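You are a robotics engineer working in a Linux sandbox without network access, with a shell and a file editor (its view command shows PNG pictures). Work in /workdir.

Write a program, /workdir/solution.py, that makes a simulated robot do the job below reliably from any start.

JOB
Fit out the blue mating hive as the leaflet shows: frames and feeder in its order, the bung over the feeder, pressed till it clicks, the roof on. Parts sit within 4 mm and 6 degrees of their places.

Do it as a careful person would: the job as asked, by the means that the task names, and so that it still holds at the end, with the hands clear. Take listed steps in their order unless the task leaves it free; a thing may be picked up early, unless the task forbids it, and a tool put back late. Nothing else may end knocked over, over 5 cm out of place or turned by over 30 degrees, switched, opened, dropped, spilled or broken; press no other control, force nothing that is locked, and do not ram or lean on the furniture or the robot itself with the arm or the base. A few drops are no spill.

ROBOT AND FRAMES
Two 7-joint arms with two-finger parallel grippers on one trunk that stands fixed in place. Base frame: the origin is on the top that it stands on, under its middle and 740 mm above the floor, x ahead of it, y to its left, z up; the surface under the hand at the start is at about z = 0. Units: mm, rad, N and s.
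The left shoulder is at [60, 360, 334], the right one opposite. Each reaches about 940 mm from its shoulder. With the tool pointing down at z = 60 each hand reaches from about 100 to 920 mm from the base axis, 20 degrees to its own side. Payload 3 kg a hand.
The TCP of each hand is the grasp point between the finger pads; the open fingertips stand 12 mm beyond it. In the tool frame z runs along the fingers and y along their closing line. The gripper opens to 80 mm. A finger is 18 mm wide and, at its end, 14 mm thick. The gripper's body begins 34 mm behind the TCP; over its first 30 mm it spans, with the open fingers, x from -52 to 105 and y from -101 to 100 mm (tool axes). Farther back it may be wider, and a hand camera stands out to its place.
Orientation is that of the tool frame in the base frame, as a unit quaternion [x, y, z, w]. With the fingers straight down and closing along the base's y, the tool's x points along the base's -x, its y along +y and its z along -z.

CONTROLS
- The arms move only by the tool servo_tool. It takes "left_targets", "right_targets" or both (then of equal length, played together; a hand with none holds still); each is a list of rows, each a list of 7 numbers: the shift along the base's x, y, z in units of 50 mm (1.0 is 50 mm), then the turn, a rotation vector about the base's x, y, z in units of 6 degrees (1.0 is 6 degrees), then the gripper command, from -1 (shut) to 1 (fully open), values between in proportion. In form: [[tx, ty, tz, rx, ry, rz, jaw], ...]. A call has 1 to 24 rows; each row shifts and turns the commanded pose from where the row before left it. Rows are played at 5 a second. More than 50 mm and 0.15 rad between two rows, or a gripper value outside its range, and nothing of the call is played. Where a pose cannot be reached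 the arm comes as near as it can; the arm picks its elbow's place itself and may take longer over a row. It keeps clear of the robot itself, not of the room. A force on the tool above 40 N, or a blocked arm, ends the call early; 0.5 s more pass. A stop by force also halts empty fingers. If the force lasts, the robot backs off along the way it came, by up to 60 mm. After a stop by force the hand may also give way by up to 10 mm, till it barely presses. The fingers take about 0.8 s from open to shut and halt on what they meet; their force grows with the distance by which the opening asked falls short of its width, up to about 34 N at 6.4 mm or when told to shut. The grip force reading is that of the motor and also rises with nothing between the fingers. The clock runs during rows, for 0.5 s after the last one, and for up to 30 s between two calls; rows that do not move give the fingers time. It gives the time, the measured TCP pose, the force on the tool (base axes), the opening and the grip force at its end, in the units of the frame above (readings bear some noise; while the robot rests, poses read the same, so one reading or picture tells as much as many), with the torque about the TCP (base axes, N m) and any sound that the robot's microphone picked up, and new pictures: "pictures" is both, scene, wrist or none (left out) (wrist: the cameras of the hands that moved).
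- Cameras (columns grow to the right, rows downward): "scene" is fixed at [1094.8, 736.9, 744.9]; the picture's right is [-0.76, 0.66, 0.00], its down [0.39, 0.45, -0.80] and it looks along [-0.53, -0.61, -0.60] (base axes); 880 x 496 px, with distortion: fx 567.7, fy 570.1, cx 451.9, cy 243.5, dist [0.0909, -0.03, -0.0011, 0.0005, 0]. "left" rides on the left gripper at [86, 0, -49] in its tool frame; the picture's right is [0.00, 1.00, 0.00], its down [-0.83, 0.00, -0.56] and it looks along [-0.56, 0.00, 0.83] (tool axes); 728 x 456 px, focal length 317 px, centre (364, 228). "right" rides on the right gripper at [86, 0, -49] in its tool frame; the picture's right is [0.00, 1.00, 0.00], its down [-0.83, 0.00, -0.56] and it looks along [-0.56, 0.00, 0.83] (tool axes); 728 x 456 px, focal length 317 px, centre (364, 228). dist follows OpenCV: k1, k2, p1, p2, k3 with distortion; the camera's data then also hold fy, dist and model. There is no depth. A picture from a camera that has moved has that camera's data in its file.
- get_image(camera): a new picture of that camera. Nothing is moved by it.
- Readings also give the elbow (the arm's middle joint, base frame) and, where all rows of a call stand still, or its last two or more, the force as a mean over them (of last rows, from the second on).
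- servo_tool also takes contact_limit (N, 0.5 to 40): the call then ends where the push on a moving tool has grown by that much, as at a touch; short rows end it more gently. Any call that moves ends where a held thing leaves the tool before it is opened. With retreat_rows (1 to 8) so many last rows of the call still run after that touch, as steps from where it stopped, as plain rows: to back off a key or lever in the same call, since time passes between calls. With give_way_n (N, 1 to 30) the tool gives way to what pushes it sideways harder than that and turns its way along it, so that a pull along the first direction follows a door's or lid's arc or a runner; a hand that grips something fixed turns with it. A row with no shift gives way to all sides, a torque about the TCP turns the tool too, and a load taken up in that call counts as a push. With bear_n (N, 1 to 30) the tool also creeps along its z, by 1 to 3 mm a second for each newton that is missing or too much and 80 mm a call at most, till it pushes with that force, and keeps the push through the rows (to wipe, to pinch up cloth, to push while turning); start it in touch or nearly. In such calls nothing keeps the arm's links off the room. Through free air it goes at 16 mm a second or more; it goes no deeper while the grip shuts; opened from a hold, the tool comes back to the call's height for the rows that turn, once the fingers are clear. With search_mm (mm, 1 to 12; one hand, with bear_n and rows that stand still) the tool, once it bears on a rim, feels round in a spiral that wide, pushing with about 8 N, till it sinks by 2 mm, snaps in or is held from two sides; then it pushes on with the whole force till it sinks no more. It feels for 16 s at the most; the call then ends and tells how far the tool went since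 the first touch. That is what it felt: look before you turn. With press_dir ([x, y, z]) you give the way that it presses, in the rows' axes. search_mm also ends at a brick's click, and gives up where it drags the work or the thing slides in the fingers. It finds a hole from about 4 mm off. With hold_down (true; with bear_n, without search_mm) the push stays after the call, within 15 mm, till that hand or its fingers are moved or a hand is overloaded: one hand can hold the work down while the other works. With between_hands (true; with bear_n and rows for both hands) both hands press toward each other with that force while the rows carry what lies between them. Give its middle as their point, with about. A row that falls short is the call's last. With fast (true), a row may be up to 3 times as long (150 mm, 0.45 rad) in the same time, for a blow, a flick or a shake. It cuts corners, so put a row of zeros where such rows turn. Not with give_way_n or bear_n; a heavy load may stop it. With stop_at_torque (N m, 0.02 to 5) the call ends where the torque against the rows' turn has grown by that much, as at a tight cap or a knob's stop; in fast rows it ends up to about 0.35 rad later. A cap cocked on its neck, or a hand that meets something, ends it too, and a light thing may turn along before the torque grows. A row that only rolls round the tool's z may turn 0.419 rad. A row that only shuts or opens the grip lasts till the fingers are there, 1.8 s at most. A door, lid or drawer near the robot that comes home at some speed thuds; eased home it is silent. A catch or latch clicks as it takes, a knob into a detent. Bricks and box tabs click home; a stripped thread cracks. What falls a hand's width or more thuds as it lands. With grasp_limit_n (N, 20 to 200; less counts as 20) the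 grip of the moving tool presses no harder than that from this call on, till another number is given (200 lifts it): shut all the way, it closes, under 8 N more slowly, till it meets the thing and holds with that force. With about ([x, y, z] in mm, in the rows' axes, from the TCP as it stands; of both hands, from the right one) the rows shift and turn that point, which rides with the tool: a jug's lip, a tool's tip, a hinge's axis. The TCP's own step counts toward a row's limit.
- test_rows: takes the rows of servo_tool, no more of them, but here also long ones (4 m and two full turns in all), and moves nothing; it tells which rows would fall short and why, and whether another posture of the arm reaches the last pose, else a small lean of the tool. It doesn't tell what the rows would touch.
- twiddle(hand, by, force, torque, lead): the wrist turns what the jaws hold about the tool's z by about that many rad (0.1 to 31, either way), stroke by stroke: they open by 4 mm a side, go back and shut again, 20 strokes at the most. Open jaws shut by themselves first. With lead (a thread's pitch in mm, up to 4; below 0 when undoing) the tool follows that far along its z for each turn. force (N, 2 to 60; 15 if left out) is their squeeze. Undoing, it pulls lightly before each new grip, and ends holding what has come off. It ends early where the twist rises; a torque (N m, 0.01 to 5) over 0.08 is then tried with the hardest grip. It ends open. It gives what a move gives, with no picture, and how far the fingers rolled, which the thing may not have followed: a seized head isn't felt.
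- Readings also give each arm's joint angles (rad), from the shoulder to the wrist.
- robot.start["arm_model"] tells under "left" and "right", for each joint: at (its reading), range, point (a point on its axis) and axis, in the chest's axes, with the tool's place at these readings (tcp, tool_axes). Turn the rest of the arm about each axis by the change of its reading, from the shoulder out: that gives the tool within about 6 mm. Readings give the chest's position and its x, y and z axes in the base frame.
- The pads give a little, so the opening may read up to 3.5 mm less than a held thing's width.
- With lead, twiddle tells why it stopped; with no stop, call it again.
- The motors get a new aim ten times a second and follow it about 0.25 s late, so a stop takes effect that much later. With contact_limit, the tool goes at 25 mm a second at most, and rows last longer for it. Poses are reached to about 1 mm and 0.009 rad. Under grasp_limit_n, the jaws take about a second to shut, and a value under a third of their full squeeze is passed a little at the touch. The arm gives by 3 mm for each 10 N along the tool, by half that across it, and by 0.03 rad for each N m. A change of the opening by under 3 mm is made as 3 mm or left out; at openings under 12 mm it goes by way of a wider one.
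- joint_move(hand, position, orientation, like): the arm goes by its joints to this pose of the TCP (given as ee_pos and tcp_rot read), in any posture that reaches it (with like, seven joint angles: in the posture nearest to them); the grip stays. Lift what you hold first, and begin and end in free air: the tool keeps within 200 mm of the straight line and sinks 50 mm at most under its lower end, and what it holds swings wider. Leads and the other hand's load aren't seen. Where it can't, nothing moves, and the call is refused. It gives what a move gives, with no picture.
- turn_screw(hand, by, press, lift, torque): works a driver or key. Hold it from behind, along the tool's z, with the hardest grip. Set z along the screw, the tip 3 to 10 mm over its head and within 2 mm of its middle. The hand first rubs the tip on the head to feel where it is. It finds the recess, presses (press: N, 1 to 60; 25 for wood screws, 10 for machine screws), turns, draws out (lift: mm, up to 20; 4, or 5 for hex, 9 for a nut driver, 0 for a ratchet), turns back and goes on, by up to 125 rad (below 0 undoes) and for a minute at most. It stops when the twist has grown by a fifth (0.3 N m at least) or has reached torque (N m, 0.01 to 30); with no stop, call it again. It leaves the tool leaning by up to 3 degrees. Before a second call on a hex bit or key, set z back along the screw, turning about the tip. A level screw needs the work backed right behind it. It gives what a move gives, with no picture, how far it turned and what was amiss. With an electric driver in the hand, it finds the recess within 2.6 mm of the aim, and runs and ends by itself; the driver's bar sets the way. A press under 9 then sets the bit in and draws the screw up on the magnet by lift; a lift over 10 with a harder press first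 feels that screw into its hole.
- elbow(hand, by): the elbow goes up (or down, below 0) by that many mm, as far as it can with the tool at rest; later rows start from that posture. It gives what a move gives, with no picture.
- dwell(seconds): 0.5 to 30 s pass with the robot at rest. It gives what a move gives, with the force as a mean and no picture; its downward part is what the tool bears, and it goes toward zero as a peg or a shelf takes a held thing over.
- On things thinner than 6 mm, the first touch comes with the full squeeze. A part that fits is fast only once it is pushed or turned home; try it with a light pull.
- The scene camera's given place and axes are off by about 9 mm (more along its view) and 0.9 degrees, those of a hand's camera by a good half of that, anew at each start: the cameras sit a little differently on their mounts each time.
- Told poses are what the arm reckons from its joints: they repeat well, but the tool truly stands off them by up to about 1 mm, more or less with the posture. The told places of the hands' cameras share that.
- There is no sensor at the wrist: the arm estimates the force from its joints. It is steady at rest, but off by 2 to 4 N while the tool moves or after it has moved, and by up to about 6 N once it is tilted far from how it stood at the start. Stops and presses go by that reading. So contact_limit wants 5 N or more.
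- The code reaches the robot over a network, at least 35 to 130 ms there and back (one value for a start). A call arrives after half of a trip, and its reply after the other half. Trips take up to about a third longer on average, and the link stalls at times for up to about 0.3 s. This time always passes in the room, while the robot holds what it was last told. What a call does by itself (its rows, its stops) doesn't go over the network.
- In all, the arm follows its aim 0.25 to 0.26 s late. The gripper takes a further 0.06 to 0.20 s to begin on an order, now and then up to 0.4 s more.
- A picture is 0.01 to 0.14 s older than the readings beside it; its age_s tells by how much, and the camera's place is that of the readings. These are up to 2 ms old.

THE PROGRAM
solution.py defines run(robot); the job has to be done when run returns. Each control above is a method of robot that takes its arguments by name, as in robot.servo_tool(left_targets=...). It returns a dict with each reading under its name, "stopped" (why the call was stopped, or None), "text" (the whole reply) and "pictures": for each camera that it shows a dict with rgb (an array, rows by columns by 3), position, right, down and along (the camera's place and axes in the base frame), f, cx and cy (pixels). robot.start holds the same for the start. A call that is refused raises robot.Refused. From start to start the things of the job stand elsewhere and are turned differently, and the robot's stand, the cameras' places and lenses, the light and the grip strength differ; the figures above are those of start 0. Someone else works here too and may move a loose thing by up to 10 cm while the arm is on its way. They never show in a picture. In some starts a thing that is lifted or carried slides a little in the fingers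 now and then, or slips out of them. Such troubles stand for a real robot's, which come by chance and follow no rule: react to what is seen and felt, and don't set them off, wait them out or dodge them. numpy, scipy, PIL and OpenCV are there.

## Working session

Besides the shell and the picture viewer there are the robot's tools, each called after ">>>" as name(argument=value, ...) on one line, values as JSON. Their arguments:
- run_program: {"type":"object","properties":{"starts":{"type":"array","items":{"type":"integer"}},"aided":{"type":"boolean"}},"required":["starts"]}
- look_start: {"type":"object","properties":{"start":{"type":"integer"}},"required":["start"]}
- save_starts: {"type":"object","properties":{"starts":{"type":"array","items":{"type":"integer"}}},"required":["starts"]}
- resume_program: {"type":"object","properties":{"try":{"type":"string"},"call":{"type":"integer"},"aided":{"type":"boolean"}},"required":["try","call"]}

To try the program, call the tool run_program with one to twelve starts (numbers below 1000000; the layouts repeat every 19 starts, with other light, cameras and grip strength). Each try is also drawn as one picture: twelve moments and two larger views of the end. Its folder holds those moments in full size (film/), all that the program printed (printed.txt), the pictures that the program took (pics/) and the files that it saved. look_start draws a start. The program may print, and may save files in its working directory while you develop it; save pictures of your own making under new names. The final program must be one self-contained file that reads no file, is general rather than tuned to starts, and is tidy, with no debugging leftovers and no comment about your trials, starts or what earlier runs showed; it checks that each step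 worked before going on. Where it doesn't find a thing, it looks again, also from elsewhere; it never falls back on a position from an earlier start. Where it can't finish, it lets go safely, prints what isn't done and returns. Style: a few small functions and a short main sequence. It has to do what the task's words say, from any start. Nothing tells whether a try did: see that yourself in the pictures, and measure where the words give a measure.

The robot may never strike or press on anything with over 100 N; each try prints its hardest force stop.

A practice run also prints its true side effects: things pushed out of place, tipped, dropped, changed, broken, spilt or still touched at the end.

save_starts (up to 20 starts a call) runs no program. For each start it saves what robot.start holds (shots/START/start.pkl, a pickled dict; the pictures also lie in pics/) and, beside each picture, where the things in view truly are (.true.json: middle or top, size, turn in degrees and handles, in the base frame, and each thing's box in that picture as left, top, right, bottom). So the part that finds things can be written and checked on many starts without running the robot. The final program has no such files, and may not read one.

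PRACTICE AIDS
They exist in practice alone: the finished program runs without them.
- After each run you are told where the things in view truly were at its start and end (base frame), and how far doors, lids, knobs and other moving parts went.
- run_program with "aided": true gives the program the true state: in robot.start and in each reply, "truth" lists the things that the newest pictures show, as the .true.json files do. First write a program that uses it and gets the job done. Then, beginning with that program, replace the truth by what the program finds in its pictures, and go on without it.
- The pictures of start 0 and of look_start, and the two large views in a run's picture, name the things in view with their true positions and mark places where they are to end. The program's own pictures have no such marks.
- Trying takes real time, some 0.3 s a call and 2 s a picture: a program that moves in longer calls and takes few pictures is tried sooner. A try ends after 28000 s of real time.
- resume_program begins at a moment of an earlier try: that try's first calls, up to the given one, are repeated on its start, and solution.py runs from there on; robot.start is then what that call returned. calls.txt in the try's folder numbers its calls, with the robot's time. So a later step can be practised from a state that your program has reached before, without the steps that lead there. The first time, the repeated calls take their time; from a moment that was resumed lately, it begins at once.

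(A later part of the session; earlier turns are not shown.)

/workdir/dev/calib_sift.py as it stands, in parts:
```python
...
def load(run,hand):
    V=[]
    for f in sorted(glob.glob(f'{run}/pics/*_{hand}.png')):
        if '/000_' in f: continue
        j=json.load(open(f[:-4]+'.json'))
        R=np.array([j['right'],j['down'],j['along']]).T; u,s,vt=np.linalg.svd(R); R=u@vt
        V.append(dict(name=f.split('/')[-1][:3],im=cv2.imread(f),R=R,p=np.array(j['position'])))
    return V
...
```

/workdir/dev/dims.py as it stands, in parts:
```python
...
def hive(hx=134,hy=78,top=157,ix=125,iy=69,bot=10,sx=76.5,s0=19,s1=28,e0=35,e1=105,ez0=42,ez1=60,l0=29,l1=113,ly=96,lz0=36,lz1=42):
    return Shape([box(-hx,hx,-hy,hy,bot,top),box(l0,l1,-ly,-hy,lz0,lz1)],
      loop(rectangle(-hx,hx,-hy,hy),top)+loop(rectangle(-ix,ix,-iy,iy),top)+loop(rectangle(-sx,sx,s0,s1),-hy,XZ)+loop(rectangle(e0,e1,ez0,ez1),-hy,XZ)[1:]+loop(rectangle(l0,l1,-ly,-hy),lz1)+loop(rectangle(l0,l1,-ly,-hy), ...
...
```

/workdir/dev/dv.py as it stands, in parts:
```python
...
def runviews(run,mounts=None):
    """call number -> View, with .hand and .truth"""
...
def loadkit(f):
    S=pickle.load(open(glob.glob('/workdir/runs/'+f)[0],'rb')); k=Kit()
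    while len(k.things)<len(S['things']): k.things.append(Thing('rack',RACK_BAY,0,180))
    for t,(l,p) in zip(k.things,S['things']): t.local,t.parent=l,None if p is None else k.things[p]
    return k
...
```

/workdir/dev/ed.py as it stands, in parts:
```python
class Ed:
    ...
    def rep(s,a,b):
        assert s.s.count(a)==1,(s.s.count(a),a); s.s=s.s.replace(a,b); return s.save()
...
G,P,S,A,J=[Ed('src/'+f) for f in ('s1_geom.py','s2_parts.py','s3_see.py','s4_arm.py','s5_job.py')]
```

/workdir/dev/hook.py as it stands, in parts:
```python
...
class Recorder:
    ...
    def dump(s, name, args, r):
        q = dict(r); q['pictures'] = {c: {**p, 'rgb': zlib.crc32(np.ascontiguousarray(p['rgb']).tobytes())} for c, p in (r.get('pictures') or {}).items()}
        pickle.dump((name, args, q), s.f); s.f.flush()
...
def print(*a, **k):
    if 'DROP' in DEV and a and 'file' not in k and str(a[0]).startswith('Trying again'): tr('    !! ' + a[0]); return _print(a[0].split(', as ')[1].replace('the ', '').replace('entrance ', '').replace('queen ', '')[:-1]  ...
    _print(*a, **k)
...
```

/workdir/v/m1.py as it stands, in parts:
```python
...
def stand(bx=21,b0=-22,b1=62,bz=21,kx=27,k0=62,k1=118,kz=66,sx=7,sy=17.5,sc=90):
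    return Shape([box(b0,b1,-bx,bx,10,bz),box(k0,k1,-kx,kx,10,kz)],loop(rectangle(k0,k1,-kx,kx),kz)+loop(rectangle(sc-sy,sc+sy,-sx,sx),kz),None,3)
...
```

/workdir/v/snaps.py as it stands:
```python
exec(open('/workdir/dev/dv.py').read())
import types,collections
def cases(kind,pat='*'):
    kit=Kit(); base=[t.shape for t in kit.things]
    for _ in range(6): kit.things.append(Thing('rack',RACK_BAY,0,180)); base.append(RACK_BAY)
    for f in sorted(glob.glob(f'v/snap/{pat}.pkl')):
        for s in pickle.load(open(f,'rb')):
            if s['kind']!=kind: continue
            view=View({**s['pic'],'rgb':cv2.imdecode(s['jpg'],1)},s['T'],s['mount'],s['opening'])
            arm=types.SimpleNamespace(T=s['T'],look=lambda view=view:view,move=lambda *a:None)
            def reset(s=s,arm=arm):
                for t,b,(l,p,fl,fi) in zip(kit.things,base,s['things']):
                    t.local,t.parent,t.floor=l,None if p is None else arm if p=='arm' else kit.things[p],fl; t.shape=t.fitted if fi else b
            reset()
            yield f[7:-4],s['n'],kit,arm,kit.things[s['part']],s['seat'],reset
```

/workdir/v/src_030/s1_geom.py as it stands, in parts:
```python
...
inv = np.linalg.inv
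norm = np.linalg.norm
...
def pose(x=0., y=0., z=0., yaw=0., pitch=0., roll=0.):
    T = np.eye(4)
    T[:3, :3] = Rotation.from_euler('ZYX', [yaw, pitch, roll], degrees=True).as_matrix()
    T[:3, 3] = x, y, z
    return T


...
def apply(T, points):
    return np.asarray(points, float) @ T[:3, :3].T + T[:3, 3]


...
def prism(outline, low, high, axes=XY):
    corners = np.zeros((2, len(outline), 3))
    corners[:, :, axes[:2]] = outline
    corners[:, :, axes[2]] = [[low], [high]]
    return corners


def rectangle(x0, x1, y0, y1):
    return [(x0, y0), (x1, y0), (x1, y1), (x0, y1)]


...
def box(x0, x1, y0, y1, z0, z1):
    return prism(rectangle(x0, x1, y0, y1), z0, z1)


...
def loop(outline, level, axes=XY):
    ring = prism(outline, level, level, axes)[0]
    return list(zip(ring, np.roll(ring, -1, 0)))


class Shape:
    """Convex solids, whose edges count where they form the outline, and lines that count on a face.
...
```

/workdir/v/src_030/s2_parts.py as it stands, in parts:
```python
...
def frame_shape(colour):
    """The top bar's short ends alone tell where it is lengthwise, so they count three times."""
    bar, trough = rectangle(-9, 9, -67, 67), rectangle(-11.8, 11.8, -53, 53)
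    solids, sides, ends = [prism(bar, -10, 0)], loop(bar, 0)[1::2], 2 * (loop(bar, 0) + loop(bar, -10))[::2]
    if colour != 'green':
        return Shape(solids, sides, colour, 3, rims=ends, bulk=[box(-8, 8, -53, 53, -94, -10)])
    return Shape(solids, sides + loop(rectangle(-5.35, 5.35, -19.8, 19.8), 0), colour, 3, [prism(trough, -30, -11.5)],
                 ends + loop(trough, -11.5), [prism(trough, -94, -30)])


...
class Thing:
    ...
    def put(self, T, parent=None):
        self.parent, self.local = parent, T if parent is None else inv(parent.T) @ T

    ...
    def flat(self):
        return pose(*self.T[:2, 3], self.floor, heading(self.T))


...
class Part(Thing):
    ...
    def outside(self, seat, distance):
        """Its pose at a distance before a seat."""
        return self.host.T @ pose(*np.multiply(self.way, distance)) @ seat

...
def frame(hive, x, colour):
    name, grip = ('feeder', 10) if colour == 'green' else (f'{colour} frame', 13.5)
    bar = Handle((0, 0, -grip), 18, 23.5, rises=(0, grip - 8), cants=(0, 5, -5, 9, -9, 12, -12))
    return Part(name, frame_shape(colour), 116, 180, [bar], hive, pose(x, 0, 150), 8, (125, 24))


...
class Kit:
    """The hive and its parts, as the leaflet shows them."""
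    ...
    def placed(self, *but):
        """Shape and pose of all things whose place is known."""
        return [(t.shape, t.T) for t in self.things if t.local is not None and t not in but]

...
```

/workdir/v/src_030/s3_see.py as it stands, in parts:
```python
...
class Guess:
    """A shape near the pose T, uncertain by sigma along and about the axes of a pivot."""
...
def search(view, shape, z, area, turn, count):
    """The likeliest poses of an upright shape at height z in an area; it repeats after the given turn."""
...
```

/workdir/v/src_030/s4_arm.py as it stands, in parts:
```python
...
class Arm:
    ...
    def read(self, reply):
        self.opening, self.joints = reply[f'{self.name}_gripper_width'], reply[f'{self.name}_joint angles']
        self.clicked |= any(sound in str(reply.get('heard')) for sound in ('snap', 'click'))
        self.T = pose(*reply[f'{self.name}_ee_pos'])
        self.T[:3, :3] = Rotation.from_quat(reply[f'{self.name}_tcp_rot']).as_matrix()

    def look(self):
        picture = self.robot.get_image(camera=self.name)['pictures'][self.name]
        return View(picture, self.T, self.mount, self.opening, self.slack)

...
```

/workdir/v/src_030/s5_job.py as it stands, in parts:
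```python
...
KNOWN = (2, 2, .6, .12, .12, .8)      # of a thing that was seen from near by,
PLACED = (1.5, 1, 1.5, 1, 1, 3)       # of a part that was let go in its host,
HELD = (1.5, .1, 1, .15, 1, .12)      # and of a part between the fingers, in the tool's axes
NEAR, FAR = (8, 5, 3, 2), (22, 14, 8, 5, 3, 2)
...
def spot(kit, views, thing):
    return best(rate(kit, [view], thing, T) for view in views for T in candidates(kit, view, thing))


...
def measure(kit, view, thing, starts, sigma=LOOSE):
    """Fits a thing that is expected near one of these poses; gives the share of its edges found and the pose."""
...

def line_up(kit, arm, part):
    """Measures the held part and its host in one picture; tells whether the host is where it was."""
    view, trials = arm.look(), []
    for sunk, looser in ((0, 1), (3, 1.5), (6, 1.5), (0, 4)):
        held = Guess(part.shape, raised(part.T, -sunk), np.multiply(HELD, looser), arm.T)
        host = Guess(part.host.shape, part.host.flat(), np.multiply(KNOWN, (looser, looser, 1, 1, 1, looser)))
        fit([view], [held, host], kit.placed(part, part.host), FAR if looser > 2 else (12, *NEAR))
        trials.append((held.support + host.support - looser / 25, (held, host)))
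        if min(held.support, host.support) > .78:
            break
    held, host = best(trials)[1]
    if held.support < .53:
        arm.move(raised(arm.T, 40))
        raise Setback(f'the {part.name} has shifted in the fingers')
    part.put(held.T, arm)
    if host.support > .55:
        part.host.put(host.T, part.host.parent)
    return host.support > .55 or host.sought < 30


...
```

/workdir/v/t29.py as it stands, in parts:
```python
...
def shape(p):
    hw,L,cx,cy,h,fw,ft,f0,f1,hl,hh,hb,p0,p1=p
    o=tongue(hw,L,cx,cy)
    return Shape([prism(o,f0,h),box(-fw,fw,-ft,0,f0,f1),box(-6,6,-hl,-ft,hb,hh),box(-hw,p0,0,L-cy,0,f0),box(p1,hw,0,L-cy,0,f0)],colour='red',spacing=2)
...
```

View /workdir/v/a.png

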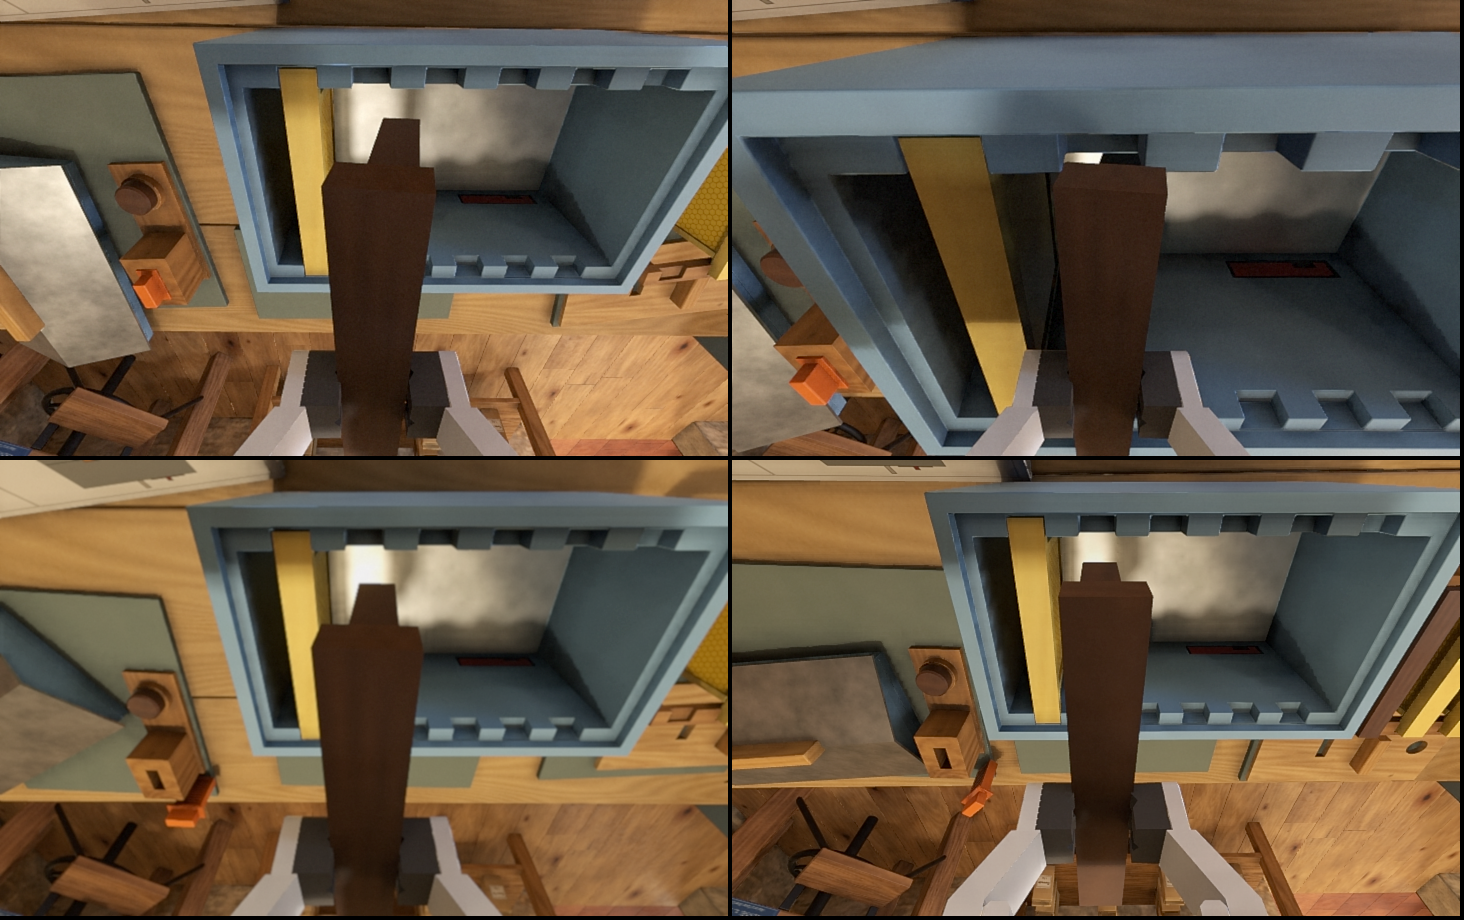

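```bash
cd /workdir; export OMP_NUM_THREADS=1; for r in 167 126 132; do grep -E 'put (find|confirm|track_down) (queen cage|stand)' runs/030_start$r/trace.txt; done
cat > v/shapeC.py <<'EOF'
@cache
def shapeC(colour):
    bar, trough = rectangle(-9, 9, -67, 67), rectangle(-11.8, 11.8, -53, 53)
    lines, ends = loop(bar, 0) + 2 * loop(bar, 0)[::2], 2 * (loop(bar, 0) + loop(bar, -10))[::2]
    if colour != 'green':
        posts = [box(-8, 8, y - 3, y + 3, -94, -10) for y in (-50, 50)]
        return Shape([prism(bar, -10, 0)], lines, colour, 3, posts, ends, [box(-8, 8, -53, 53, -94, -10)])
    return Shape([prism(bar, -10, 0)], lines + loop(rectangle(-5.35, 5.35, -19.8, 19.8), 0), colour, 3, [prism(trough, -30, -11.5)],
                 ends + loop(trough, -11.5), [prism(trough, -94, -30)])
EOF
cat > v/t98.py <<'EOF'
exec(open('/workdir/v/snaps.py').read()); exec(open('/workdir/v/shapeC.py').read())
import re
B={(r,n):b for k in 'ab' for r,n,_,b in pickle.load(open(f'v/t96_{k}.pkl','rb'))}
rows=[]
for d in sorted(glob.glob('runs/030_start*')):
    run=d[5:]; V=runviews(run); txt=open(d+'/trace.txt').read()
    for i in range(2,8):
        kit=loadkit(f'{run}/state_{i}_*'); part=kit.parts[i]; sec=re.search(rf'(?ms)^=== {i} .*?(?=^=== )',txt).group(0)
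        n=int(re.search(r'#(\d+) take>confirm PIC',sec).group(1)); ln=[int(x) for x in re.findall(r'#(\d+) \S*line_up PIC',sec)][:2]
        if any((run,l) not in B for l in ln) or len(ln)<2: continue
        held=[B[run,l][(B[run,l][:,3]+B[run,l][:,4]).argmax(),5] for l in ln]
        v=V[n]; sa,Ta=measure(kit,v,part,[part.T,part.flat()]); part.shape=shapeC(part.shape.colour); sc,Tc=measure(kit,v,part,[part.T,part.flat()])
        dx=(inv(v.tool)@Tc-inv(v.tool)@Ta)[0,3]; rows.append((sa,sc,dx,*held,Ta[2,3],Tc[2,3]))
        if abs(held[1])>1.2 or abs(dx)>.7 or sc<.75: print(run[9:],i,part.name,np.array(rows[-1]),flush=True)
R=np.array(rows); print(np.percentile(R[:,:2],[0,5,50],axis=0),'held rms A',R[:,4].std(),R[:,4].mean(),'C',(R[:,4]-R[:,2]).std(),(R[:,4]-R[:,2]).mean())
EOF
timeout 570 python3 v/t98.py
```

```text
    put find stand [548.7 -49.2   0.2  -3.3  -0.3  -0.5] mark 0.91
    put find queen cage [650.7 -34.6  11.0 176.3   0.6  -0.3] mark 0.86
    put confirm queen cage [651.3 -31.5  10.6 174.5  -0.1  -0.9] mark 0.90
    put find stand [547.6  -4.7   0.3  -2.2  -0.2  -0.1] mark 0.84
    put find queen cage [662.6  17.1  11.2  46.7   0.3   0.1] mark 0.89
    put confirm queen cage [662.5  16.3  11.1  46.0   0.0   0.5] mark 0.90
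    put find stand [509.1 -39.5   0.3   2.0  -0.1  -0.3] mark 0.81
    put find queen cage [550.2 -33.9  11.0  92.3  -0.0   0.0] mark 0.85
    put confirm queen cage [547.7 -37.4  12.5  91.8   0.2  -0.1] mark 0.84
126 4 brown frame [  0.93   0.84  -0.01   0.14  -1.4  117.12 117.12]
126 6 yellow frame [  0.96   0.97   1.68   0.87   0.9  116.86 117.02]
127 3 brown frame [  0.91   0.91   0.    -1.68  -1.42 116.57 116.57]
127 7 feeder [  0.87   0.78   2.91   2.49   2.51 115.78 116.85]
128 4 brown frame [  0.85   0.93   1.04   0.06   0.09 116.98 117.45]
132 2 yellow frame [  0.96   0.96   1.95   1.83   1.43 116.39 116.8 ]
132 3 brown frame [  0.93   0.94  -0.74  -0.73   1.39 116.49 116.18]
132 6 yellow frame [  0.94   0.96   2.14   2.16   1.98 116.69 116.98]
133 2 yellow frame [  0.96   0.96   1.48   2.18   2.15 117.31 117.47]
133 3 brown frame [  0.91   0.88   1.26  -1.11  -0.88 117.16 117.87]
133 4 brown frame [  0.94   0.96  -1.04  -0.33  -0.86 117.61 117.13]
133 5 yellow frame [  0.96   0.97   1.57   1.54   1.48 116.92 117.35]
135 4 brown frame [  0.9    0.86   2.19   1.47   2.06 115.76 116.54]
135 5 yellow frame [  0.84   0.84   2.06   1.51   1.72 117.04 117.79]
135 6 yellow frame [  0.81   0.86   1.99   2.05   1.7  117.54 117.91]
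144 3 brown frame [  0.88   0.85  -0.9   -1.1   -0.94 117.39 116.7 ]
148 7 feeder [  0.93   0.91   1.01  -0.07  -0.04 116.44 116.62]
151 3 brown frame [  0.91   0.89  -0.72  -1.06  -0.98 116.53 116.25]
151 4 brown frame [  0.86   0.85   2.07  -0.48  -0.53 117.36 118.09]
151 6 yellow frame [  0.94   0.96   2.21   2.16   2.47 116.11 116.67]
167 4 brown frame [  0.89   0.85   1.21  -0.42  -0.15 116.41 117.1 ]
167 5 yellow frame [  0.96   0.96   2.     0.65   0.58 117.53 117.97]
167 6 yellow frame [  0.96   0.92   1.99  -0.81  -0.34 117.55 117.77]
176 4 brown frame [  0.91   0.94   0.88   0.72   0.79 116.77 117.03]
176 7 feeder [  0.92   0.92   0.88  -0.06  -0.22 116.57 116.78]
[[0.81 0.78]
 [0.85 0.85]
 [0.94 0.93]] held rms A 0.9461129263538737 0.11673716629065876 C 0.7807126578367752 -0.3433532036870547
```

```bash
cd /workdir; export OMP_NUM_THREADS=1; cat > v/t99.py <<'EOF'
exec(open('/workdir/v/snaps.py').read()); exec(open('/workdir/v/shapeC.py').read())
runs=sorted(glob.glob('runs/02[0129]_start*')+glob.glob('runs/030_start*'))[int(sys.argv[1])::2]; rows=[]
for d in runs:
    run=d[5:]; V=runviews(run); views=[V[n] for n in sorted(V)[:2]]; ref=loadkit(f'{run}/state_0_*'); res=[]
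    for variant in 'AC':
        kit=Kit(); kit.hive.put(ref.hive.T); kit.stand.put(ref.stand.T); r=[]
        if variant=='C':
            for f in kit.frames: f.shape=shapeC(f.shape.colour)
        for f in (kit.frames[-1],*kit.frames[:-1]):
            m,T=spot(kit,views,f); e=min(norm(T[:2,3]-g.T[:2,3]) for g in ref.frames if g.name==f.name) if T is not None else 999
            r.append((m,e)); f.put(T if e<8 else ref.frames[kit.frames.index(f)].T)
        res.append(r)
    res=np.array(res); rows.append(res)
    if res[1,:,0].min()<.76 or res[...,1].max()>5: print(run,res[0,:,0],res[1,:,0],res[0,:,1].round(),res[1,:,1].round(),flush=True)
R=np.array(rows); print(len(R),np.percentile(R[:,0,:,0],[0,5,50]),np.percentile(R[:,1,:,0],[0,5,50]))
EOF
(timeout 1500 python3 v/t99.py 0 > v/o2.txt 2>&1 &); timeout 1500 python3 v/t99.py 1; while pgrep -f t99.py >/dev/null; do sleep 3; done; cat v/o2.txt
```

```text
020_start80 [0.86 0.81 0.81 0.78 0.68 0.53] [0.86 0.83 0.82 0.81 0.73 0.55] [0. 0. 0. 0. 1. 2.] [0. 0. 0. 0. 2. 2.]
020_start82 [0.92 0.92 0.92 0.87 0.86 0.72] [0.93 0.91 0.94 0.9  0.86 0.76] [0. 0. 1. 0. 0. 0.] [0. 0. 1. 0. 0. 0.]
020_start84 [0.89 0.9  0.92 0.92 0.49 0.49] [0.92 0.85 0.95 0.9  0.48 0.48] [1. 1. 0. 0. 1. 1.] [ 0.  0.  0.  0. 38. 38.]
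020_start86 [0.95 0.97 0.91 0.76 0.73 0.71] [0.95 0.97 0.91 0.79 0.76 0.75] [0. 0. 2. 0. 0. 0.] [0. 0. 2. 0. 0. 0.]
020_start88 [0.91 0.96 0.82 0.76 0.75 0.72] [0.91 0.95 0.83 0.83 0.76 0.75] [0. 0. 0. 0. 0. 0.] [0. 0. 0. 0. 0. 0.]
020_start94 [0.88 0.9  0.85 0.8  0.76 0.71] [0.88 0.91 0.86 0.86 0.78 0.74] [0. 0. 0. 0. 0. 0.] [1. 0. 0. 2. 0. 0.]
021_start105 [0.9  0.91 0.83 0.74 0.66 0.57] [0.9  0.91 0.85 0.84 0.69 0.58] [0. 0. 0. 0. 2. 2.] [0. 0. 0. 0. 2. 2.]
021_start113 [0.9  0.89 0.87 0.87 0.6  0.57] [0.9  0.9  0.89 0.83 0.63 0.58] [0. 0. 0. 0. 1. 2.] [0. 0. 0. 3. 1. 2.]
021_start93 [0.91 0.97 0.76 0.7  0.97 0.72] [0.91 0.97 0.8  0.73 0.97 0.76] [0. 0. 0. 2. 0. 0.] [0. 0. 0. 2. 0. 0.]
021_start98 [0.89 0.9  0.83 0.68 0.67 0.51] [0.9  0.92 0.84 0.7  0.7  0.54] [0. 0. 0. 1. 1. 1.] [0. 0. 0. 0. 1. 1.]
022_start102 [0.94 0.94 0.86 0.8  0.74 0.71] [0.93 0.95 0.9  0.8  0.77 0.74] [0. 0. 0. 0. 0. 1.] [0. 0. 0. 0. 0. 1.]
022_start104 [0.88 0.73 0.81 0.67 0.48 0.48] [0.88 0.72 0.82 0.7  0.48 0.48] [ 0.  2.  0.  0. 38. 38.] [ 0.  2.  0.  0. 38. 38.]
022_start107 [0.89 0.77 0.82 0.8  0.48 0.48] [0.89 0.78 0.87 0.8  0.48 0.48] [ 0.  0.  0.  0. 38. 38.] [ 0.  0.  0.  0. 38. 38.]
022_start109 [0.92 0.96 0.79 0.78 0.73 0.72] [0.92 0.97 0.84 0.8  0.76 0.75] [0. 0. 0. 0. 1. 1.] [0. 0. 0. 0. 1. 1.]
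022_start119 [0.93 0.94 0.9  0.65 0.73 0.73] [0.95 0.94 0.87 0.71 0.76 0.75] [0. 0. 0. 2. 1. 0.] [0. 0. 1. 2. 0. 1.]
022_start99 [0.87 0.7  0.87 0.8  0.47 0.47] [0.86 0.7  0.86 0.81 0.5  0.47] [ 0.  2.  0.  0.  1. 39.] [ 0.  2.  1.  0.  1. 39.]
029_start112 [0.95 0.95 0.79 0.67 0.9  0.67] [0.95 0.94 0.8  0.69 0.9  0.69] [0. 0. 0. 1. 0. 1.] [0. 0. 0. 1. 0. 1.]
029_start117 [0.91 0.73 0.82 0.64 0.54 0.48] [0.91 0.74 0.82 0.66 0.56 0.48] [ 0.  2.  0.  0.  1. 38.] [ 0.  2.  0.  0.  1. 38.]
029_start120 [0.92 0.88 0.89 0.84 0.5  0.49] [0.92 0.9  0.91 0.83 0.53 0.51] [0. 0. 0. 0. 1. 1.] [0. 0. 0. 0. 1. 1.]
029_start122 [0.87 0.87 0.95 0.94 0.81 0.71] [0.88 0.87 0.95 0.93 0.8  0.7 ] [1. 0. 0. 0. 1. 1.] [1. 2. 0. 0. 2. 1.]
029_start124 [0.91 0.93 0.8  0.79 0.72 0.7 ] [0.91 0.95 0.81 0.81 0.75 0.73] [0. 0. 0. 0. 1. 2.] [0. 0. 0. 0. 1. 1.]
029_start138 [0.92 0.88 0.88 0.73 0.66 0.56] [0.92 0.88 0.87 0.76 0.69 0.58] [0. 0. 0. 0. 1. 1.] [0. 0. 0. 1. 1. 1.]
030_start132 [0.93 0.9  0.89 0.82 0.68 0.63] [0.92 0.9  0.9  0.83 0.71 0.64] [0. 0. 0. 0. 2. 3.] [0. 0. 0. 0. 2. 3.]
030_start148 [0.93 0.93 0.89 0.85 0.76 0.73] [0.93 0.91 0.91 0.86 0.79 0.76] [0. 0. 0. 0. 0. 1.] [0. 0. 0. 0. 0. 1.]
030_start157 [0.87 0.81 0.88 0.7  0.65 0.58] [0.87 0.81 0.9  0.74 0.69 0.6 ] [0. 0. 0. 2. 1. 1.] [0. 0. 0. 1. 1. 1.]
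030_start176 [0.92 0.93 0.88 0.78 0.78 0.76] [0.92 0.94 0.87 0.75 0.81 0.78] [0. 0. 0. 0. 0. 0.] [0. 0. 0. 0. 0. 0.]
30 [0.47 0.49 0.82] [0.47 0.51 0.84]
020_start79 [0.92 0.83 0.88 0.8  0.64 0.53] [0.92 0.84 0.87 0.81 0.67 0.55] [0. 0. 0. 0. 0. 1.] [0. 0. 0. 0. 0. 1.]
020_start81 [0.88 0.63 0.83 0.75 0.5  0.48] [0.88 0.63 0.84 0.72 0.51 0.49] [ 0.  1.  2.  0.  1. 40.] [0. 1. 2. 1. 1. 1.]
020_start83 [0.91 0.96 0.83 0.78 0.71 0.7 ] [0.92 0.96 0.84 0.8  0.75 0.73] [0. 0. 2. 0. 0. 0.] [0. 0. 2. 0. 0. 0.]
020_start85 [0.91 0.95 0.78 0.77 0.71 0.64] [0.91 0.95 0.83 0.8  0.74 0.66] [0. 0. 2. 0. 0. 0.] [0. 0. 0. 2. 0. 0.]
020_start87 [0.83 0.97 0.9  0.7  0.97 0.74] [0.83 0.97 0.88 0.73 0.97 0.79] [0. 0. 0. 0. 0. 0.] [0. 0. 0. 0. 0. 0.]
020_start91 [0.91 0.89 0.91 0.83 0.72 0.66] [0.91 0.9  0.91 0.85 0.72 0.68] [0. 0. 0. 0. 0. 0.] [0. 0. 0. 0. 0. 0.]
021_start100 [0.91 0.73 0.81 0.77 0.6  0.5 ] [0.91 0.74 0.82 0.78 0.62 0.52] [0. 1. 0. 0. 1. 1.] [0. 1. 0. 0. 1. 1.]
021_start110 [0.93 0.86 0.9  0.86 0.56 0.53] [0.93 0.87 0.89 0.87 0.57 0.56] [0. 0. 0. 0. 1. 1.] [0. 0. 0. 0. 1. 1.]
021_start89 [0.94 0.78 0.94 0.91 0.65 0.63] [0.94 0.81 0.95 0.92 0.73 0.72] [0. 0. 0. 0. 1. 1.] [0. 1. 0. 0. 1. 1.]
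022_start103 [0.91 0.92 0.94 0.93 0.69 0.64] [0.86 0.9  0.94 0.92 0.66 0.65] [0. 0. 0. 0. 2. 2.] [1. 2. 0. 0. 0. 0.]
022_start106 [0.72 0.97 0.9  0.65 0.97 0.69] [0.72 0.97 0.89 0.68 0.97 0.71] [0. 0. 0. 2. 0. 0.] [0. 0. 0. 2. 0. 0.]
022_start108 [0.91 0.79 0.92 0.92 0.58 0.49] [0.92 0.84 0.94 0.93 0.68 0.57] [0. 1. 3. 0. 2. 2.] [0. 1. 0. 0. 0. 1.]
022_start114 [0.66 0.97 0.86 0.81 0.92 0.73] [0.66 0.97 0.87 0.8  0.93 0.71] [1. 0. 3. 0. 0. 0.] [1. 0. 3. 0. 0. 0.]
022_start129 [0.9  0.89 0.91 0.88 0.61 0.6 ] [0.9  0.91 0.91 0.9  0.64 0.62] [0. 0. 0. 0. 1. 0.] [0. 0. 0. 0. 1. 0.]
029_start111 [0.85 0.97 0.76 0.71 0.96 0.73] [0.85 0.97 0.77 0.72 0.96 0.77] [0. 0. 0. 0. 0. 1.] [0. 0. 0. 1. 0. 1.]
029_start115 [0.93 0.91 0.75 0.72 0.76 0.72] [0.93 0.92 0.76 0.73 0.8  0.75] [0. 0. 0. 1. 0. 1.] [0. 0. 0. 1. 0. 1.]
029_start121 [0.9  0.89 0.86 0.8  0.59 0.54] [0.9  0.89 0.89 0.82 0.62 0.56] [0. 0. 0. 0. 1. 1.] [0. 0. 0. 0. 1. 1.]
029_start123 [0.93 0.91 0.8  0.72 0.55 0.49] [0.93 0.9  0.82 0.77 0.58 0.51] [0. 0. 0. 4. 2. 1.] [0. 0. 0. 4. 2. 1.]
029_start131 [0.9  0.97 0.92 0.66 0.97 0.71] [0.9  0.97 0.92 0.74 0.97 0.75] [0. 0. 0. 2. 0. 0.] [0. 0. 0. 1. 0. 0.]
030_start126 [0.89 0.88 0.77 0.76 0.65 0.54] [0.88 0.89 0.8  0.78 0.67 0.55] [0. 0. 0. 0. 2. 3.] [0. 0. 2. 0. 2. 3.]
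030_start133 [0.73 0.97 0.91 0.86 0.95 0.95] [0.73 0.97 0.9  0.89 0.95 0.94] [1. 0. 0. 1. 0. 0.] [1. 0. 0. 1. 0. 0.]
030_start144 [0.77 0.97 0.92 0.69 0.97 0.74] [0.78 0.97 0.95 0.74 0.97 0.78] [0. 0. 0. 3. 0. 0.] [0. 0. 0. 3. 0. 0.]
030_start151 [0.88 0.93 0.93 0.83 0.57 0.56] [0.88 0.94 0.93 0.82 0.59 0.58] [0. 0. 0. 0. 1. 1.] [0. 0. 0. 0. 2. 1.]
030_start167 [0.88 0.81 0.89 0.89 0.47 0.47] [0.88 0.82 0.91 0.89 0.48 0.48] [ 0.  0.  0.  0. 39. 39.] [ 0.  0.  0.  0. 39. 39.]
30 [0.47 0.54 0.86] [0.48 0.56 0.87]
```

```bash
cd /workdir; export OMP_NUM_THREADS=1; cat dev/ed.py; python3 - <<'EOF'
exec(open('/workdir/dev/ed.py').read())
P.rep('''    """The top bar's short ends alone tell where it is lengthwise, so they count three times."""
    bar, trough = rectangle(-9, 9, -67, 67), rectangle(-11.8, 11.8, -53, 53)
    solids, sides, ends = [prism(bar, -10, 0)], loop(bar, 0)[1::2], 2 * (loop(bar, 0) + loop(bar, -10))[::2]
    if colour != 'green':
        return Shape(solids, sides, colour, 3, rims=ends, bulk=[box(-8, 8, -53, 53, -94, -10)])
    return Shape(solids, sides + loop(''','''    """The top bar's short ends alone tell where it is lengthwise, so their edges count three times."""
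    bar, trough = rectangle(-9, 9, -67, 67), rectangle(-11.8, 11.8, -53, 53)
    solids, top = [prism(bar, -10, 0)], loop(bar, 0)
    lines, ends = top + 2 * top[::2], 2 * (top + loop(bar, -10))[::2]
    if colour != 'green':
        posts = [box(-8, 8, y - 3, y + 3, -94, -10) for y in (-50, 50)]
        return Shape(solids, lines, colour, 3, posts, ends, [box(-8, 8, -53, 53, -94, -10)])
    return Shape(solids, lines + loop(''')
J.rep('''def line_up(kit, arm, part):
    """Measures the held part and its host in one picture; tells whether the host is where it was."""
    view, trials = arm.look(), []
''','''def measure_lengthwise(kit, arm, view, frame):
    """Fits a held frame from several starts, as the two edges of its bar's end look much alike."""
    guesses = [Guess(frame.shape, frame.T @ pose(y=ahead), HELD, arm.T) for ahead in (0, 2, -2, 4, -4)]
    for guess in guesses:
        fit([view], [guess], kit.placed(frame), (12, *NEAR))
    frame.put(max(guesses, key=lambda guess: guess.support + guess.clarity).T, arm)


def line_up(kit, arm, part):
    """Measures the held part and its host in one picture; tells whether the host is where it was."""
    view, trials = arm.look(), []
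    if part in kit.frames:
        measure_lengthwise(kit, arm, view, part)
''')
EOF
cat > v/t100.py <<'EOF'
exec(open('/workdir/v/snaps.py').read())
B={(r,n):b for k in 'ab' for r,n,_,b in pickle.load(open(f'v/t96_{k}.pkl','rb'))}
_fit=fit
def fit(v,g,*a):
    r=_fit(v,g,*a)
    if len(g)==2: SUP.append(g[0].support)
    return r
E=[]
for run,n,kit,arm,part,seat,reset in cases('line',sys.argv[1]):
    if part not in kit.frames or (run,n) not in B: continue
    b=B[run,n]; ref=b[(b[:,3]+b[:,4]).argmax(),5]; res=[]; sup=[]
    for dx,dz in ((0,0),(2,0),(-2,0),(1,4)):
        reset(); part.local=pose(dx,0,dz)@part.local; SUP=[]
        try: line_up(kit,arm,part); res.append(part.local[[0,2],3])
        except Setback: res.append([np.nan]*2)
        sup.append(max(SUP))
    res=np.array(res); E.append((*(res[:,0]-ref),*sup))
    if not (abs(res[:,0]-ref)<1).all() or not np.ptp(res[:,1])<1.2 or min(sup)<.66: print(run[9:],n,part.name,'ref %.1f'%ref,res[:,0],res[:,1],np.array(sup),flush=True)
E=np.array(E); print(len(E),(abs(E[:,:4])>1).sum(0),np.percentile(E[:,4],[0,5,50]))
EOF
(timeout 1500 python3 v/t100.py '030_start1[23]*' > v/o2.txt 2>&1 &); timeout 1500 python3 v/t100.py '030_start1[4-7]*'; while pgrep -f t100.py >/dev/null; do sleep 3; done; cat v/o2.txt
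```

```text
class Ed:
    def __init__(s,p): s.p='/workdir/'+p; s.s=open(s.p).read()
    def rep(s,a,b):
        assert s.s.count(a)==1,(s.s.count(a),a); s.s=s.s.replace(a,b); return s.save()
    def between(s,a,b,new):
        i=s.s.index(a); j=s.s.index(b,i) if b else len(s.s); s.s=s.s[:i]+new+s.s[j:]; return s.save()
    def save(s): open(s.p,'w').write(s.s); return s
G,P,S,A,J=[Ed('src/'+f) for f in ('s1_geom.py','s2_parts.py','s3_see.py','s4_arm.py','s5_job.py')]
144 172 yellow frame ref 1.1 [0.8  0.8  0.77 0.6 ] [-0.86 -0.86 -0.88  0.42] [0.94 0.94 0.94 0.93]
148 147 brown frame ref 0.9 [ 2.67  2.68 -0.66 -0.79] [5.45 4.89 5.02 5.35] [0.71 0.72 0.93 0.95]
148 180 yellow frame ref 0.9 [0.81 0.81 0.81 0.6 ] [-2.17 -2.17 -2.17 -0.78] [0.74 0.74 0.74 0.74]
151 147 brown frame ref -1.1 [-1.14 -1.15 -1.14 -1.33] [-1.27 -1.27 -1.27  0.02] [0.85 0.85 0.85 0.83]
151 149 brown frame ref -1.0 [-0.96 -0.96 -0.96 -1.24] [-1.26 -1.26 -1.25  0.49] [0.93 0.93 0.93 0.79]
151 163 brown frame ref -0.5 [-0.62 -0.59 -0.58 -0.54] [-0.25 -0.22 -0.22  1.09] [0.8  0.83 0.83 0.78]
167 165 brown frame ref -1.0 [ 3.12  3.11 -1.21  3.34] [0.27 0.27 0.24 1.27] [0.6  0.6  0.56 0.64]
167 167 brown frame ref -0.7 [-0.73 -0.74 -0.74  4.96] [ 0.86  0.85  0.8  -0.43] [0.82 0.82 0.85 0.72]
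167 217 yellow frame ref -0.3 [-0.43 -0.43 -0.44  3.72] [-0.73 -0.73 -0.72 -0.66] [0.93 0.93 0.93 0.83]
167 232 feeder ref 0.4 [ 0.2   0.2   0.2  -0.07] [1.46 1.46 1.47 2.86] [0.83 0.83 0.83 0.82]
176 149 brown frame ref 0.7 [0.74 0.75 0.75 0.06] [0.64 0.17 0.17 3.56] [0.81 0.79 0.82 0.81]
176 166 yellow frame ref -0.2 [0.17 0.04 0.17 2.36] [-0.65  0.15 -0.65  0.13] [0.74 0.74 0.74 0.7 ]
63 [2 2 1 5] [0.6  0.74 0.91]
126 129 brown frame ref 1.3 [-0.3  -0.29 -0.3  -0.39] [5.15 5.09 5.14 5.86] [0.86 0.87 0.86 0.94]
126 144 brown frame ref 0.1 [-0.09 -0.08 -0.1  -1.34] [-0.05 -0.03 -0.03  4.13] [0.8  0.8  0.8  0.93]
127 112 brown frame ref -1.7 [ 3.33 -0.78  3.3  -0.41] [ 1.77  0.46  1.82 -0.66] [0.89 0.79 0.89 0.84]
127 114 brown frame ref -1.4 [-1.13 -1.08 -1.15 -0.06] [ 0.57  0.4   0.66 -1.12] [0.94 0.92 0.94 0.85]
127 127 brown frame ref -1.1 [-1.04 -1.04 -1.04 -1.1 ] [-1.16 -1.16 -1.16  0.27] [0.89 0.89 0.89 0.83]
127 160 yellow frame ref 0.5 [0.66 0.66 0.66 3.79] [-0.67 -0.67 -0.67 -0.78] [0.94 0.94 0.94 0.79]
127 173 feeder ref 2.5 [2.53 2.53 2.53 5.53] [1.35 1.35 1.35 3.24] [0.86 0.86 0.86 0.62]
132 122 yellow frame ref 1.8 [1.56 1.57 1.54 1.54] [-1.94 -1.94 -1.93 -0.7 ] [0.89 0.89 0.89 0.8 ]
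132 139 brown frame ref -0.7 [-1.38  3.95 -1.34  2.87] [-0.69 -0.5  -0.67  0.78] [0.65 0.61 0.65 0.61]
132 141 brown frame ref 1.4 [-0.77  3.59 -0.76 -0.7 ] [ 0.31 -0.82  0.29  0.11] [0.69 0.6  0.7  0.68]
132 169 yellow frame ref -0.1 [-0.3  -0.3  -0.3  -0.36] [-0.75 -0.75 -0.74  0.52] [0.7 0.7 0.7 0.7]
132 171 yellow frame ref -0.0 [-0.28 -0.28 -0.29  4.51] [-1.   -1.   -1.    0.51] [0.7  0.7  0.7  0.68]
132 184 yellow frame ref 2.2 [2.13 2.13 2.13 5.71] [-0.98 -0.98 -0.98 -0.3 ] [0.84 0.84 0.84 0.74]
133 114 yellow frame ref 2.1 [2.15 2.15 2.15 1.82] [-1.72 -1.72 -1.72  0.31] [0.94 0.94 0.94 0.75]
133 143 brown frame ref -0.3 [ 4.69  4.7   2.47 -0.65] [0.07 0.07 0.24 0.37] [0.73 0.76 0.72 0.67]
133 145 brown frame ref -0.9 [-0.75 -0.75 -0.75  4.92] [0.06 0.06 0.06 0.17] [0.74 0.74 0.74 0.62]
133 161 yellow frame ref 1.5 [1.45 1.45 1.44 1.3 ] [-0.99 -0.99 -0.98  0.25] [0.86 0.86 0.86 0.87]
133 165 yellow frame ref 1.3 [1.47 1.47 1.47 1.28] [-0.98 -0.99 -0.98  0.45] [0.84 0.84 0.84 0.77]
133 181 yellow frame ref 0.8 [0.73 0.73 0.73 3.17] [-0.83 -0.83 -0.83  0.55] [0.81 0.81 0.81 0.72]
88 [ 4  4  4 12] [0.65 0.73 0.9 ]
```

```bash
cd /workdir; export OMP_NUM_THREADS=1; cat > v/t101.py <<'EOF'
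exec(open('/workdir/v/snaps.py').read())
@cache
def variant(colour,w,posts):
    bar, trough = rectangle(-9, 9, -67, 67), rectangle(-11.8, 11.8, -53, 53)
    solids, top = [prism(bar, -10, 0)], loop(bar, 0)
    lines, ends = top[1::2] + w * top[::2], 2 * (top + loop(bar, -10))[::2]
    if colour != 'green':
        return Shape(solids, lines, colour, 3, [box(-8, 8, y - 3, y + 3, -94, -10) for y in (-50, 50)][:posts], ends, [box(-8, 8, -53, 53, -94, -10)])
    return Shape(solids, lines + loop(rectangle(-5.35, 5.35, -19.8, 19.8), 0), colour, 3, [prism(trough, -30, -11.5)], ends + loop(trough, -11.5), [prism(trough, -94, -30)])
B={(r,n):b for k in 'ab' for r,n,_,b in pickle.load(open(f'v/t96_{k}.pkl','rb'))}
out={}
for run,n,kit,arm,part,seat,reset in cases('line',sys.argv[1]):
    if part not in kit.frames or (run,n) not in B: continue
    b=B[run,n]; k=(b[:,3]+b[:,4]).argmax(); ref=b[k,5]; view=arm.look(); bl=kit.placed(part); L=part.local.copy(); L[0,3]=ref; L[2,3]+=b[k,1]
    for w,posts in ((3,0),(3,2),(2,0),(2,2)):
        res=[]
        for ahead in (-4,-2,0,2,4):
            held = Guess(variant(part.shape.colour,w,posts), arm.T @ pose(ahead) @ L, HELD, arm.T)
            fit([view], [held], bl, (12, *NEAR)); res.append(((inv(arm.T)@held.T)[0,3]-ref,held.support,held.clarity))
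        out[run,n,part.name,w,posts]=np.array(res)
pickle.dump(out,open(f'v/t101_{sys.argv[2]}.pkl','wb'))
EOF
cat > v/t102.py <<'EOF'
import pickle,numpy as np,itertools
np.set_printoptions(suppress=True,precision=2,linewidth=200)
D={k:v for s in 'ab' for k,v in pickle.load(open(f'v/t101_{s}.pkl','rb')).items()}
for (w,p),wc,pen in itertools.product(((3,0),(3,2),(2,0),(2,2)),(1,2),(0,.02)):
    bad=np.zeros(3,int); who=[]; sup=[]
    for key,r in D.items():
        if key[3:]!=(w,p): continue
        for i,prior in enumerate((-2,0,2)):
            c=r[i:i+3]; k=(c[:,1]+wc*c[:,2]-pen*abs(c[:,0]-prior)).argmax(); b=abs(c[k,0])>1.2; bad[i]+=b
            if i==1: sup.append(c[k,1])
            if b: who.append(f'{key[0][9:]}/{key[1]}:{prior}')
    print(w,p,wc,pen,bad,np.percentile(sup,[0,5]),' '.join(who[:12]))
EOF
(timeout 1500 python3 v/t101.py '030_start1[23]*' a > v/o2.txt 2>&1 &); timeout 1500 python3 v/t101.py '030_start1[4-7]*' b; while pgrep -f t101.py >/dev/null; do sleep 3; done; python3 v/t102.py
```

```text
3 0 1 0 [1 1 2] [0.58 0.68] 127/112:2 127/114:2 132/141:-2 132/141:0
3 0 1 0.02 [1 0 3] [0.58 0.68] 127/112:2 127/114:2 132/141:-2 133/143:2
3 0 2 0 [1 1 0] [0.58 0.68] 132/141:-2 132/141:0
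3 0 2 0.02 [1 1 0] [0.58 0.68] 132/141:-2 132/141:0
3 2 1 0 [1 2 5] [0.57 0.7 ] 127/112:2 127/114:2 132/139:2 132/141:-2 132/141:0 132/141:2 133/143:0 133/143:2
3 2 1 0.02 [1 1 6] [0.57 0.7 ] 127/112:2 127/114:2 132/139:2 132/141:-2 132/141:0 132/141:2 133/143:2 176/166:2
3 2 2 0 [1 2 3] [0.57 0.69] 132/139:2 132/141:-2 132/141:0 132/141:2 133/143:0 133/143:2
3 2 2 0.02 [1 2 3] [0.57 0.69] 132/139:2 132/141:-2 132/141:0 132/141:2 133/143:0 133/143:2
2 0 1 0 [0 2 2] [0.6  0.71] 132/139:0 132/139:2 133/143:0 133/143:2
2 0 1 0.02 [0 1 2] [0.6  0.71] 132/139:0 132/139:2 133/143:2
2 0 2 0 [0 2 2] [0.6  0.71] 132/139:0 132/139:2 133/143:0 133/143:2
2 0 2 0.02 [0 0 2] [0.57 0.71] 132/139:2 133/143:2
2 2 1 0 [1 2 1] [0.56 0.74] 132/141:-2 132/141:0 133/143:0 133/143:2
2 2 1 0.02 [1 1 3] [0.56 0.73] 132/141:-2 132/141:0 132/141:2 133/143:2 135/143:2
2 2 2 0 [1 2 1] [0.56 0.74] 132/141:-2 132/141:0 133/143:0 133/143:2
2 2 2 0.02 [1 2 2] [0.56 0.74] 132/141:-2 132/141:0 132/141:2 133/143:0 133/143:2
```

```bash
cd /workdir; export OMP_NUM_THREADS=1; python3 - <<'EOF'
exec(open('/workdir/dev/ed.py').read())
P.rep('''        posts = [box(-8, 8, y - 3, y + 3, -94, -10) for y in (-50, 50)]
        return Shape(solids, lines, colour, 3, posts, ends, [box(-8, 8, -53, 53, -94, -10)])
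''','''        return Shape(solids, lines, colour, 3, rims=ends, bulk=[box(-8, 8, -53, 53, -94, -10)])
''')
J.rep('for ahead in (0, 2, -2, 4, -4)]','for ahead in (0, 2, -2)]').rep('key=lambda guess: guess.support + guess.clarity).T, arm)','key=lambda guess: guess.support + 2 * guess.clarity).T, arm)')
EOF
cat > v/t103.py <<'EOF'
exec(open('/workdir/v/snaps.py').read())
by=collections.defaultdict(list)
for run,n,kit,arm,part,seat,reset in cases('seat'):
    view=arm.look(); r=[]
    for distance in (0, 5, 10):
        own, host = Guess(part.shape, part.outside(seat, distance), PLACED), Guess(part.host.shape, part.host.T, KNOWN)
        fit([view], [own, host], kit.placed(part, part.host))
        r.append(((apply(inv(host.T),own.T[:3,3])-seat[:3,3])@part.way,own.support,own.clarity))
    by[part.name].append(np.array(r))
pickle.dump(by,open('v/t103.pkl','wb'))
for c,R in by.items():
    R=np.array(R); print(c,len(R),'d0',np.percentile(R[:,0,0],[0,50,100]),'sup0',np.percentile(R[:,0,1],[0,50]))
    for k in (1,2):
        m=abs(R[:,k,0])>2.5
        if m.any(): print('   ',5*k,m.sum(),*(np.percentile((R[m,0,1]-R[m,k,1])+w*(R[m,0,2]-R[m,k,2]),[0,10,50]) for w in (0,1,2)))
EOF
(timeout 1500 python3 v/t103.py > v/o2.txt 2>&1 &); timeout 1500 python3 v/t100.py '030_start1[23]*' | tail -12; while pgrep -f t103.py >/dev/null; do sleep 3; done; cat v/o2.txt
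```

```text
133 181 yellow frame ref 0.8 [0.74 0.74 0.74 3.12] [-0.82 -0.82 -0.81  0.39] [0.82 0.82 0.82 0.65]
135 186 yellow frame ref -2.9 [-2.86  4.42 -2.89  0.84] [0.86 0.94 0.87 1.76] [0.91 0.63 0.91 0.7 ]
135 201 yellow frame ref 2.0 [ 1.73  1.76 -1.92  1.69] [-0.51 -0.49 -0.6   0.37] [0.88 0.88 0.66 0.85]
135 203 yellow frame ref 1.7 [ 1.82  1.82 -1.82  1.79] [-0.85 -0.85 -0.8  -0.83] [0.95 0.95 0.7  0.95]
135 207 yellow frame ref 1.6 [ 1.79  1.79 -2.12  1.79] [-0.76 -0.76 -0.87 -0.61] [0.94 0.94 0.68 0.95]
135 211 yellow frame ref 1.8 [ 1.77  1.8  -2.24  1.8 ] [-0.71 -0.72 -0.95 -0.58] [0.95 0.95 0.68 0.95]
135 215 yellow frame ref 1.7 [ 1.73  1.73 -2.29  1.5 ] [-0.71 -0.71 -0.84  0.76] [0.91 0.91 0.65 0.85]
135 219 yellow frame ref 1.5 [ 1.71  1.71 -2.53  1.73] [-0.75 -0.75 -0.91 -0.61] [0.95 0.95 0.7  0.95]
135 223 yellow frame ref 1.9 [ 1.67  1.69 -2.41  1.68] [-0.76 -0.75 -0.82 -0.62] [0.88 0.88 0.63 0.88]
135 227 yellow frame ref 1.7 [ 1.67  1.7  -2.52  1.69] [-0.79 -0.79 -0.84 -0.67] [0.95 0.95 0.68 0.95]
135 231 yellow frame ref 1.7 [ 1.7   1.72 -2.59  1.7 ] [-0.65 -0.65 -0.72 -0.51] [0.95 0.95 0.7  0.95]
88 [ 1  5 14  8] [0.6  0.7  0.88]
floor slide 11 d0 [-0.08  0.24  0.62] sup0 [0.71 0.88]
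    5 11 [0.04 0.04 0.06] [0.03 0.06 0.09] [0.03 0.07 0.13]
    10 11 [0.31 0.4  0.44] [0.5  0.54 0.57] [0.67 0.68 0.71]
entrance block 11 d0 [0.36 0.85 1.53] sup0 [0.69 0.88]
    5 11 [0.16 0.23 0.31] [0.28 0.4  0.51] [0.4  0.52 0.68]
    10 11 [0.24 0.39 0.51] [0.59 0.77 1.  ] [0.94 1.14 1.49]
yellow frame 34 d0 [-0.05  0.64  1.43] sup0 [0.83 0.95]
    5 29 [-0.08 -0.01  0.06] [-0.03  0.06  0.17] [0.02 0.09 0.26]
    10 34 [0.14 0.2  0.3 ] [0.38 0.46 0.69] [0.55 0.69 1.1 ]
brown frame 23 d0 [-0.16  0.54  0.95] sup0 [0.78 0.91]
    5 17 [-0.08  0.04  0.11] [-0.14  0.07  0.19] [-0.19  0.06  0.27]
    10 23 [0.1  0.16 0.3 ] [0.24 0.31 0.54] [0.39 0.45 0.78]
feeder 11 d0 [-0.13  0.96  1.41] sup0 [0.85 0.88]
    5 4 [-0.   -0.    0.02] [-0.01 -0.01  0.03] [-0.02 -0.02  0.04]
    10 11 [0.18 0.19 0.29] [0.3  0.36 0.48] [0.41 0.48 0.64]
crown board 11 d0 [-0.05  0.24  0.7 ] sup0 [0.78 0.94]
    5 6 [0.2  0.2  0.23] [0.31 0.33 0.39] [0.42 0.45 0.56]
    10 11 [0.14 0.19 0.23] [0.17 0.29 0.42] [0.21 0.34 0.65]
queen cage 11 d0 [-0.4  -0.07  0.48] sup0 [0.72 0.81]
    5 11 [0.02 0.03 0.28] [0.05 0.07 0.38] [0.07 0.12 0.55]
    10 11 [0.34 0.41 0.48] [0.48 0.56 0.72] [0.61 0.7  0.96]
roof 11 d0 [-1.29 -0.86 -0.27] sup0 [0.92 0.94]
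    10 11 [0.5  0.53 0.59] [0.76 0.76 0.81] [0.94 0.96 1.02]
```

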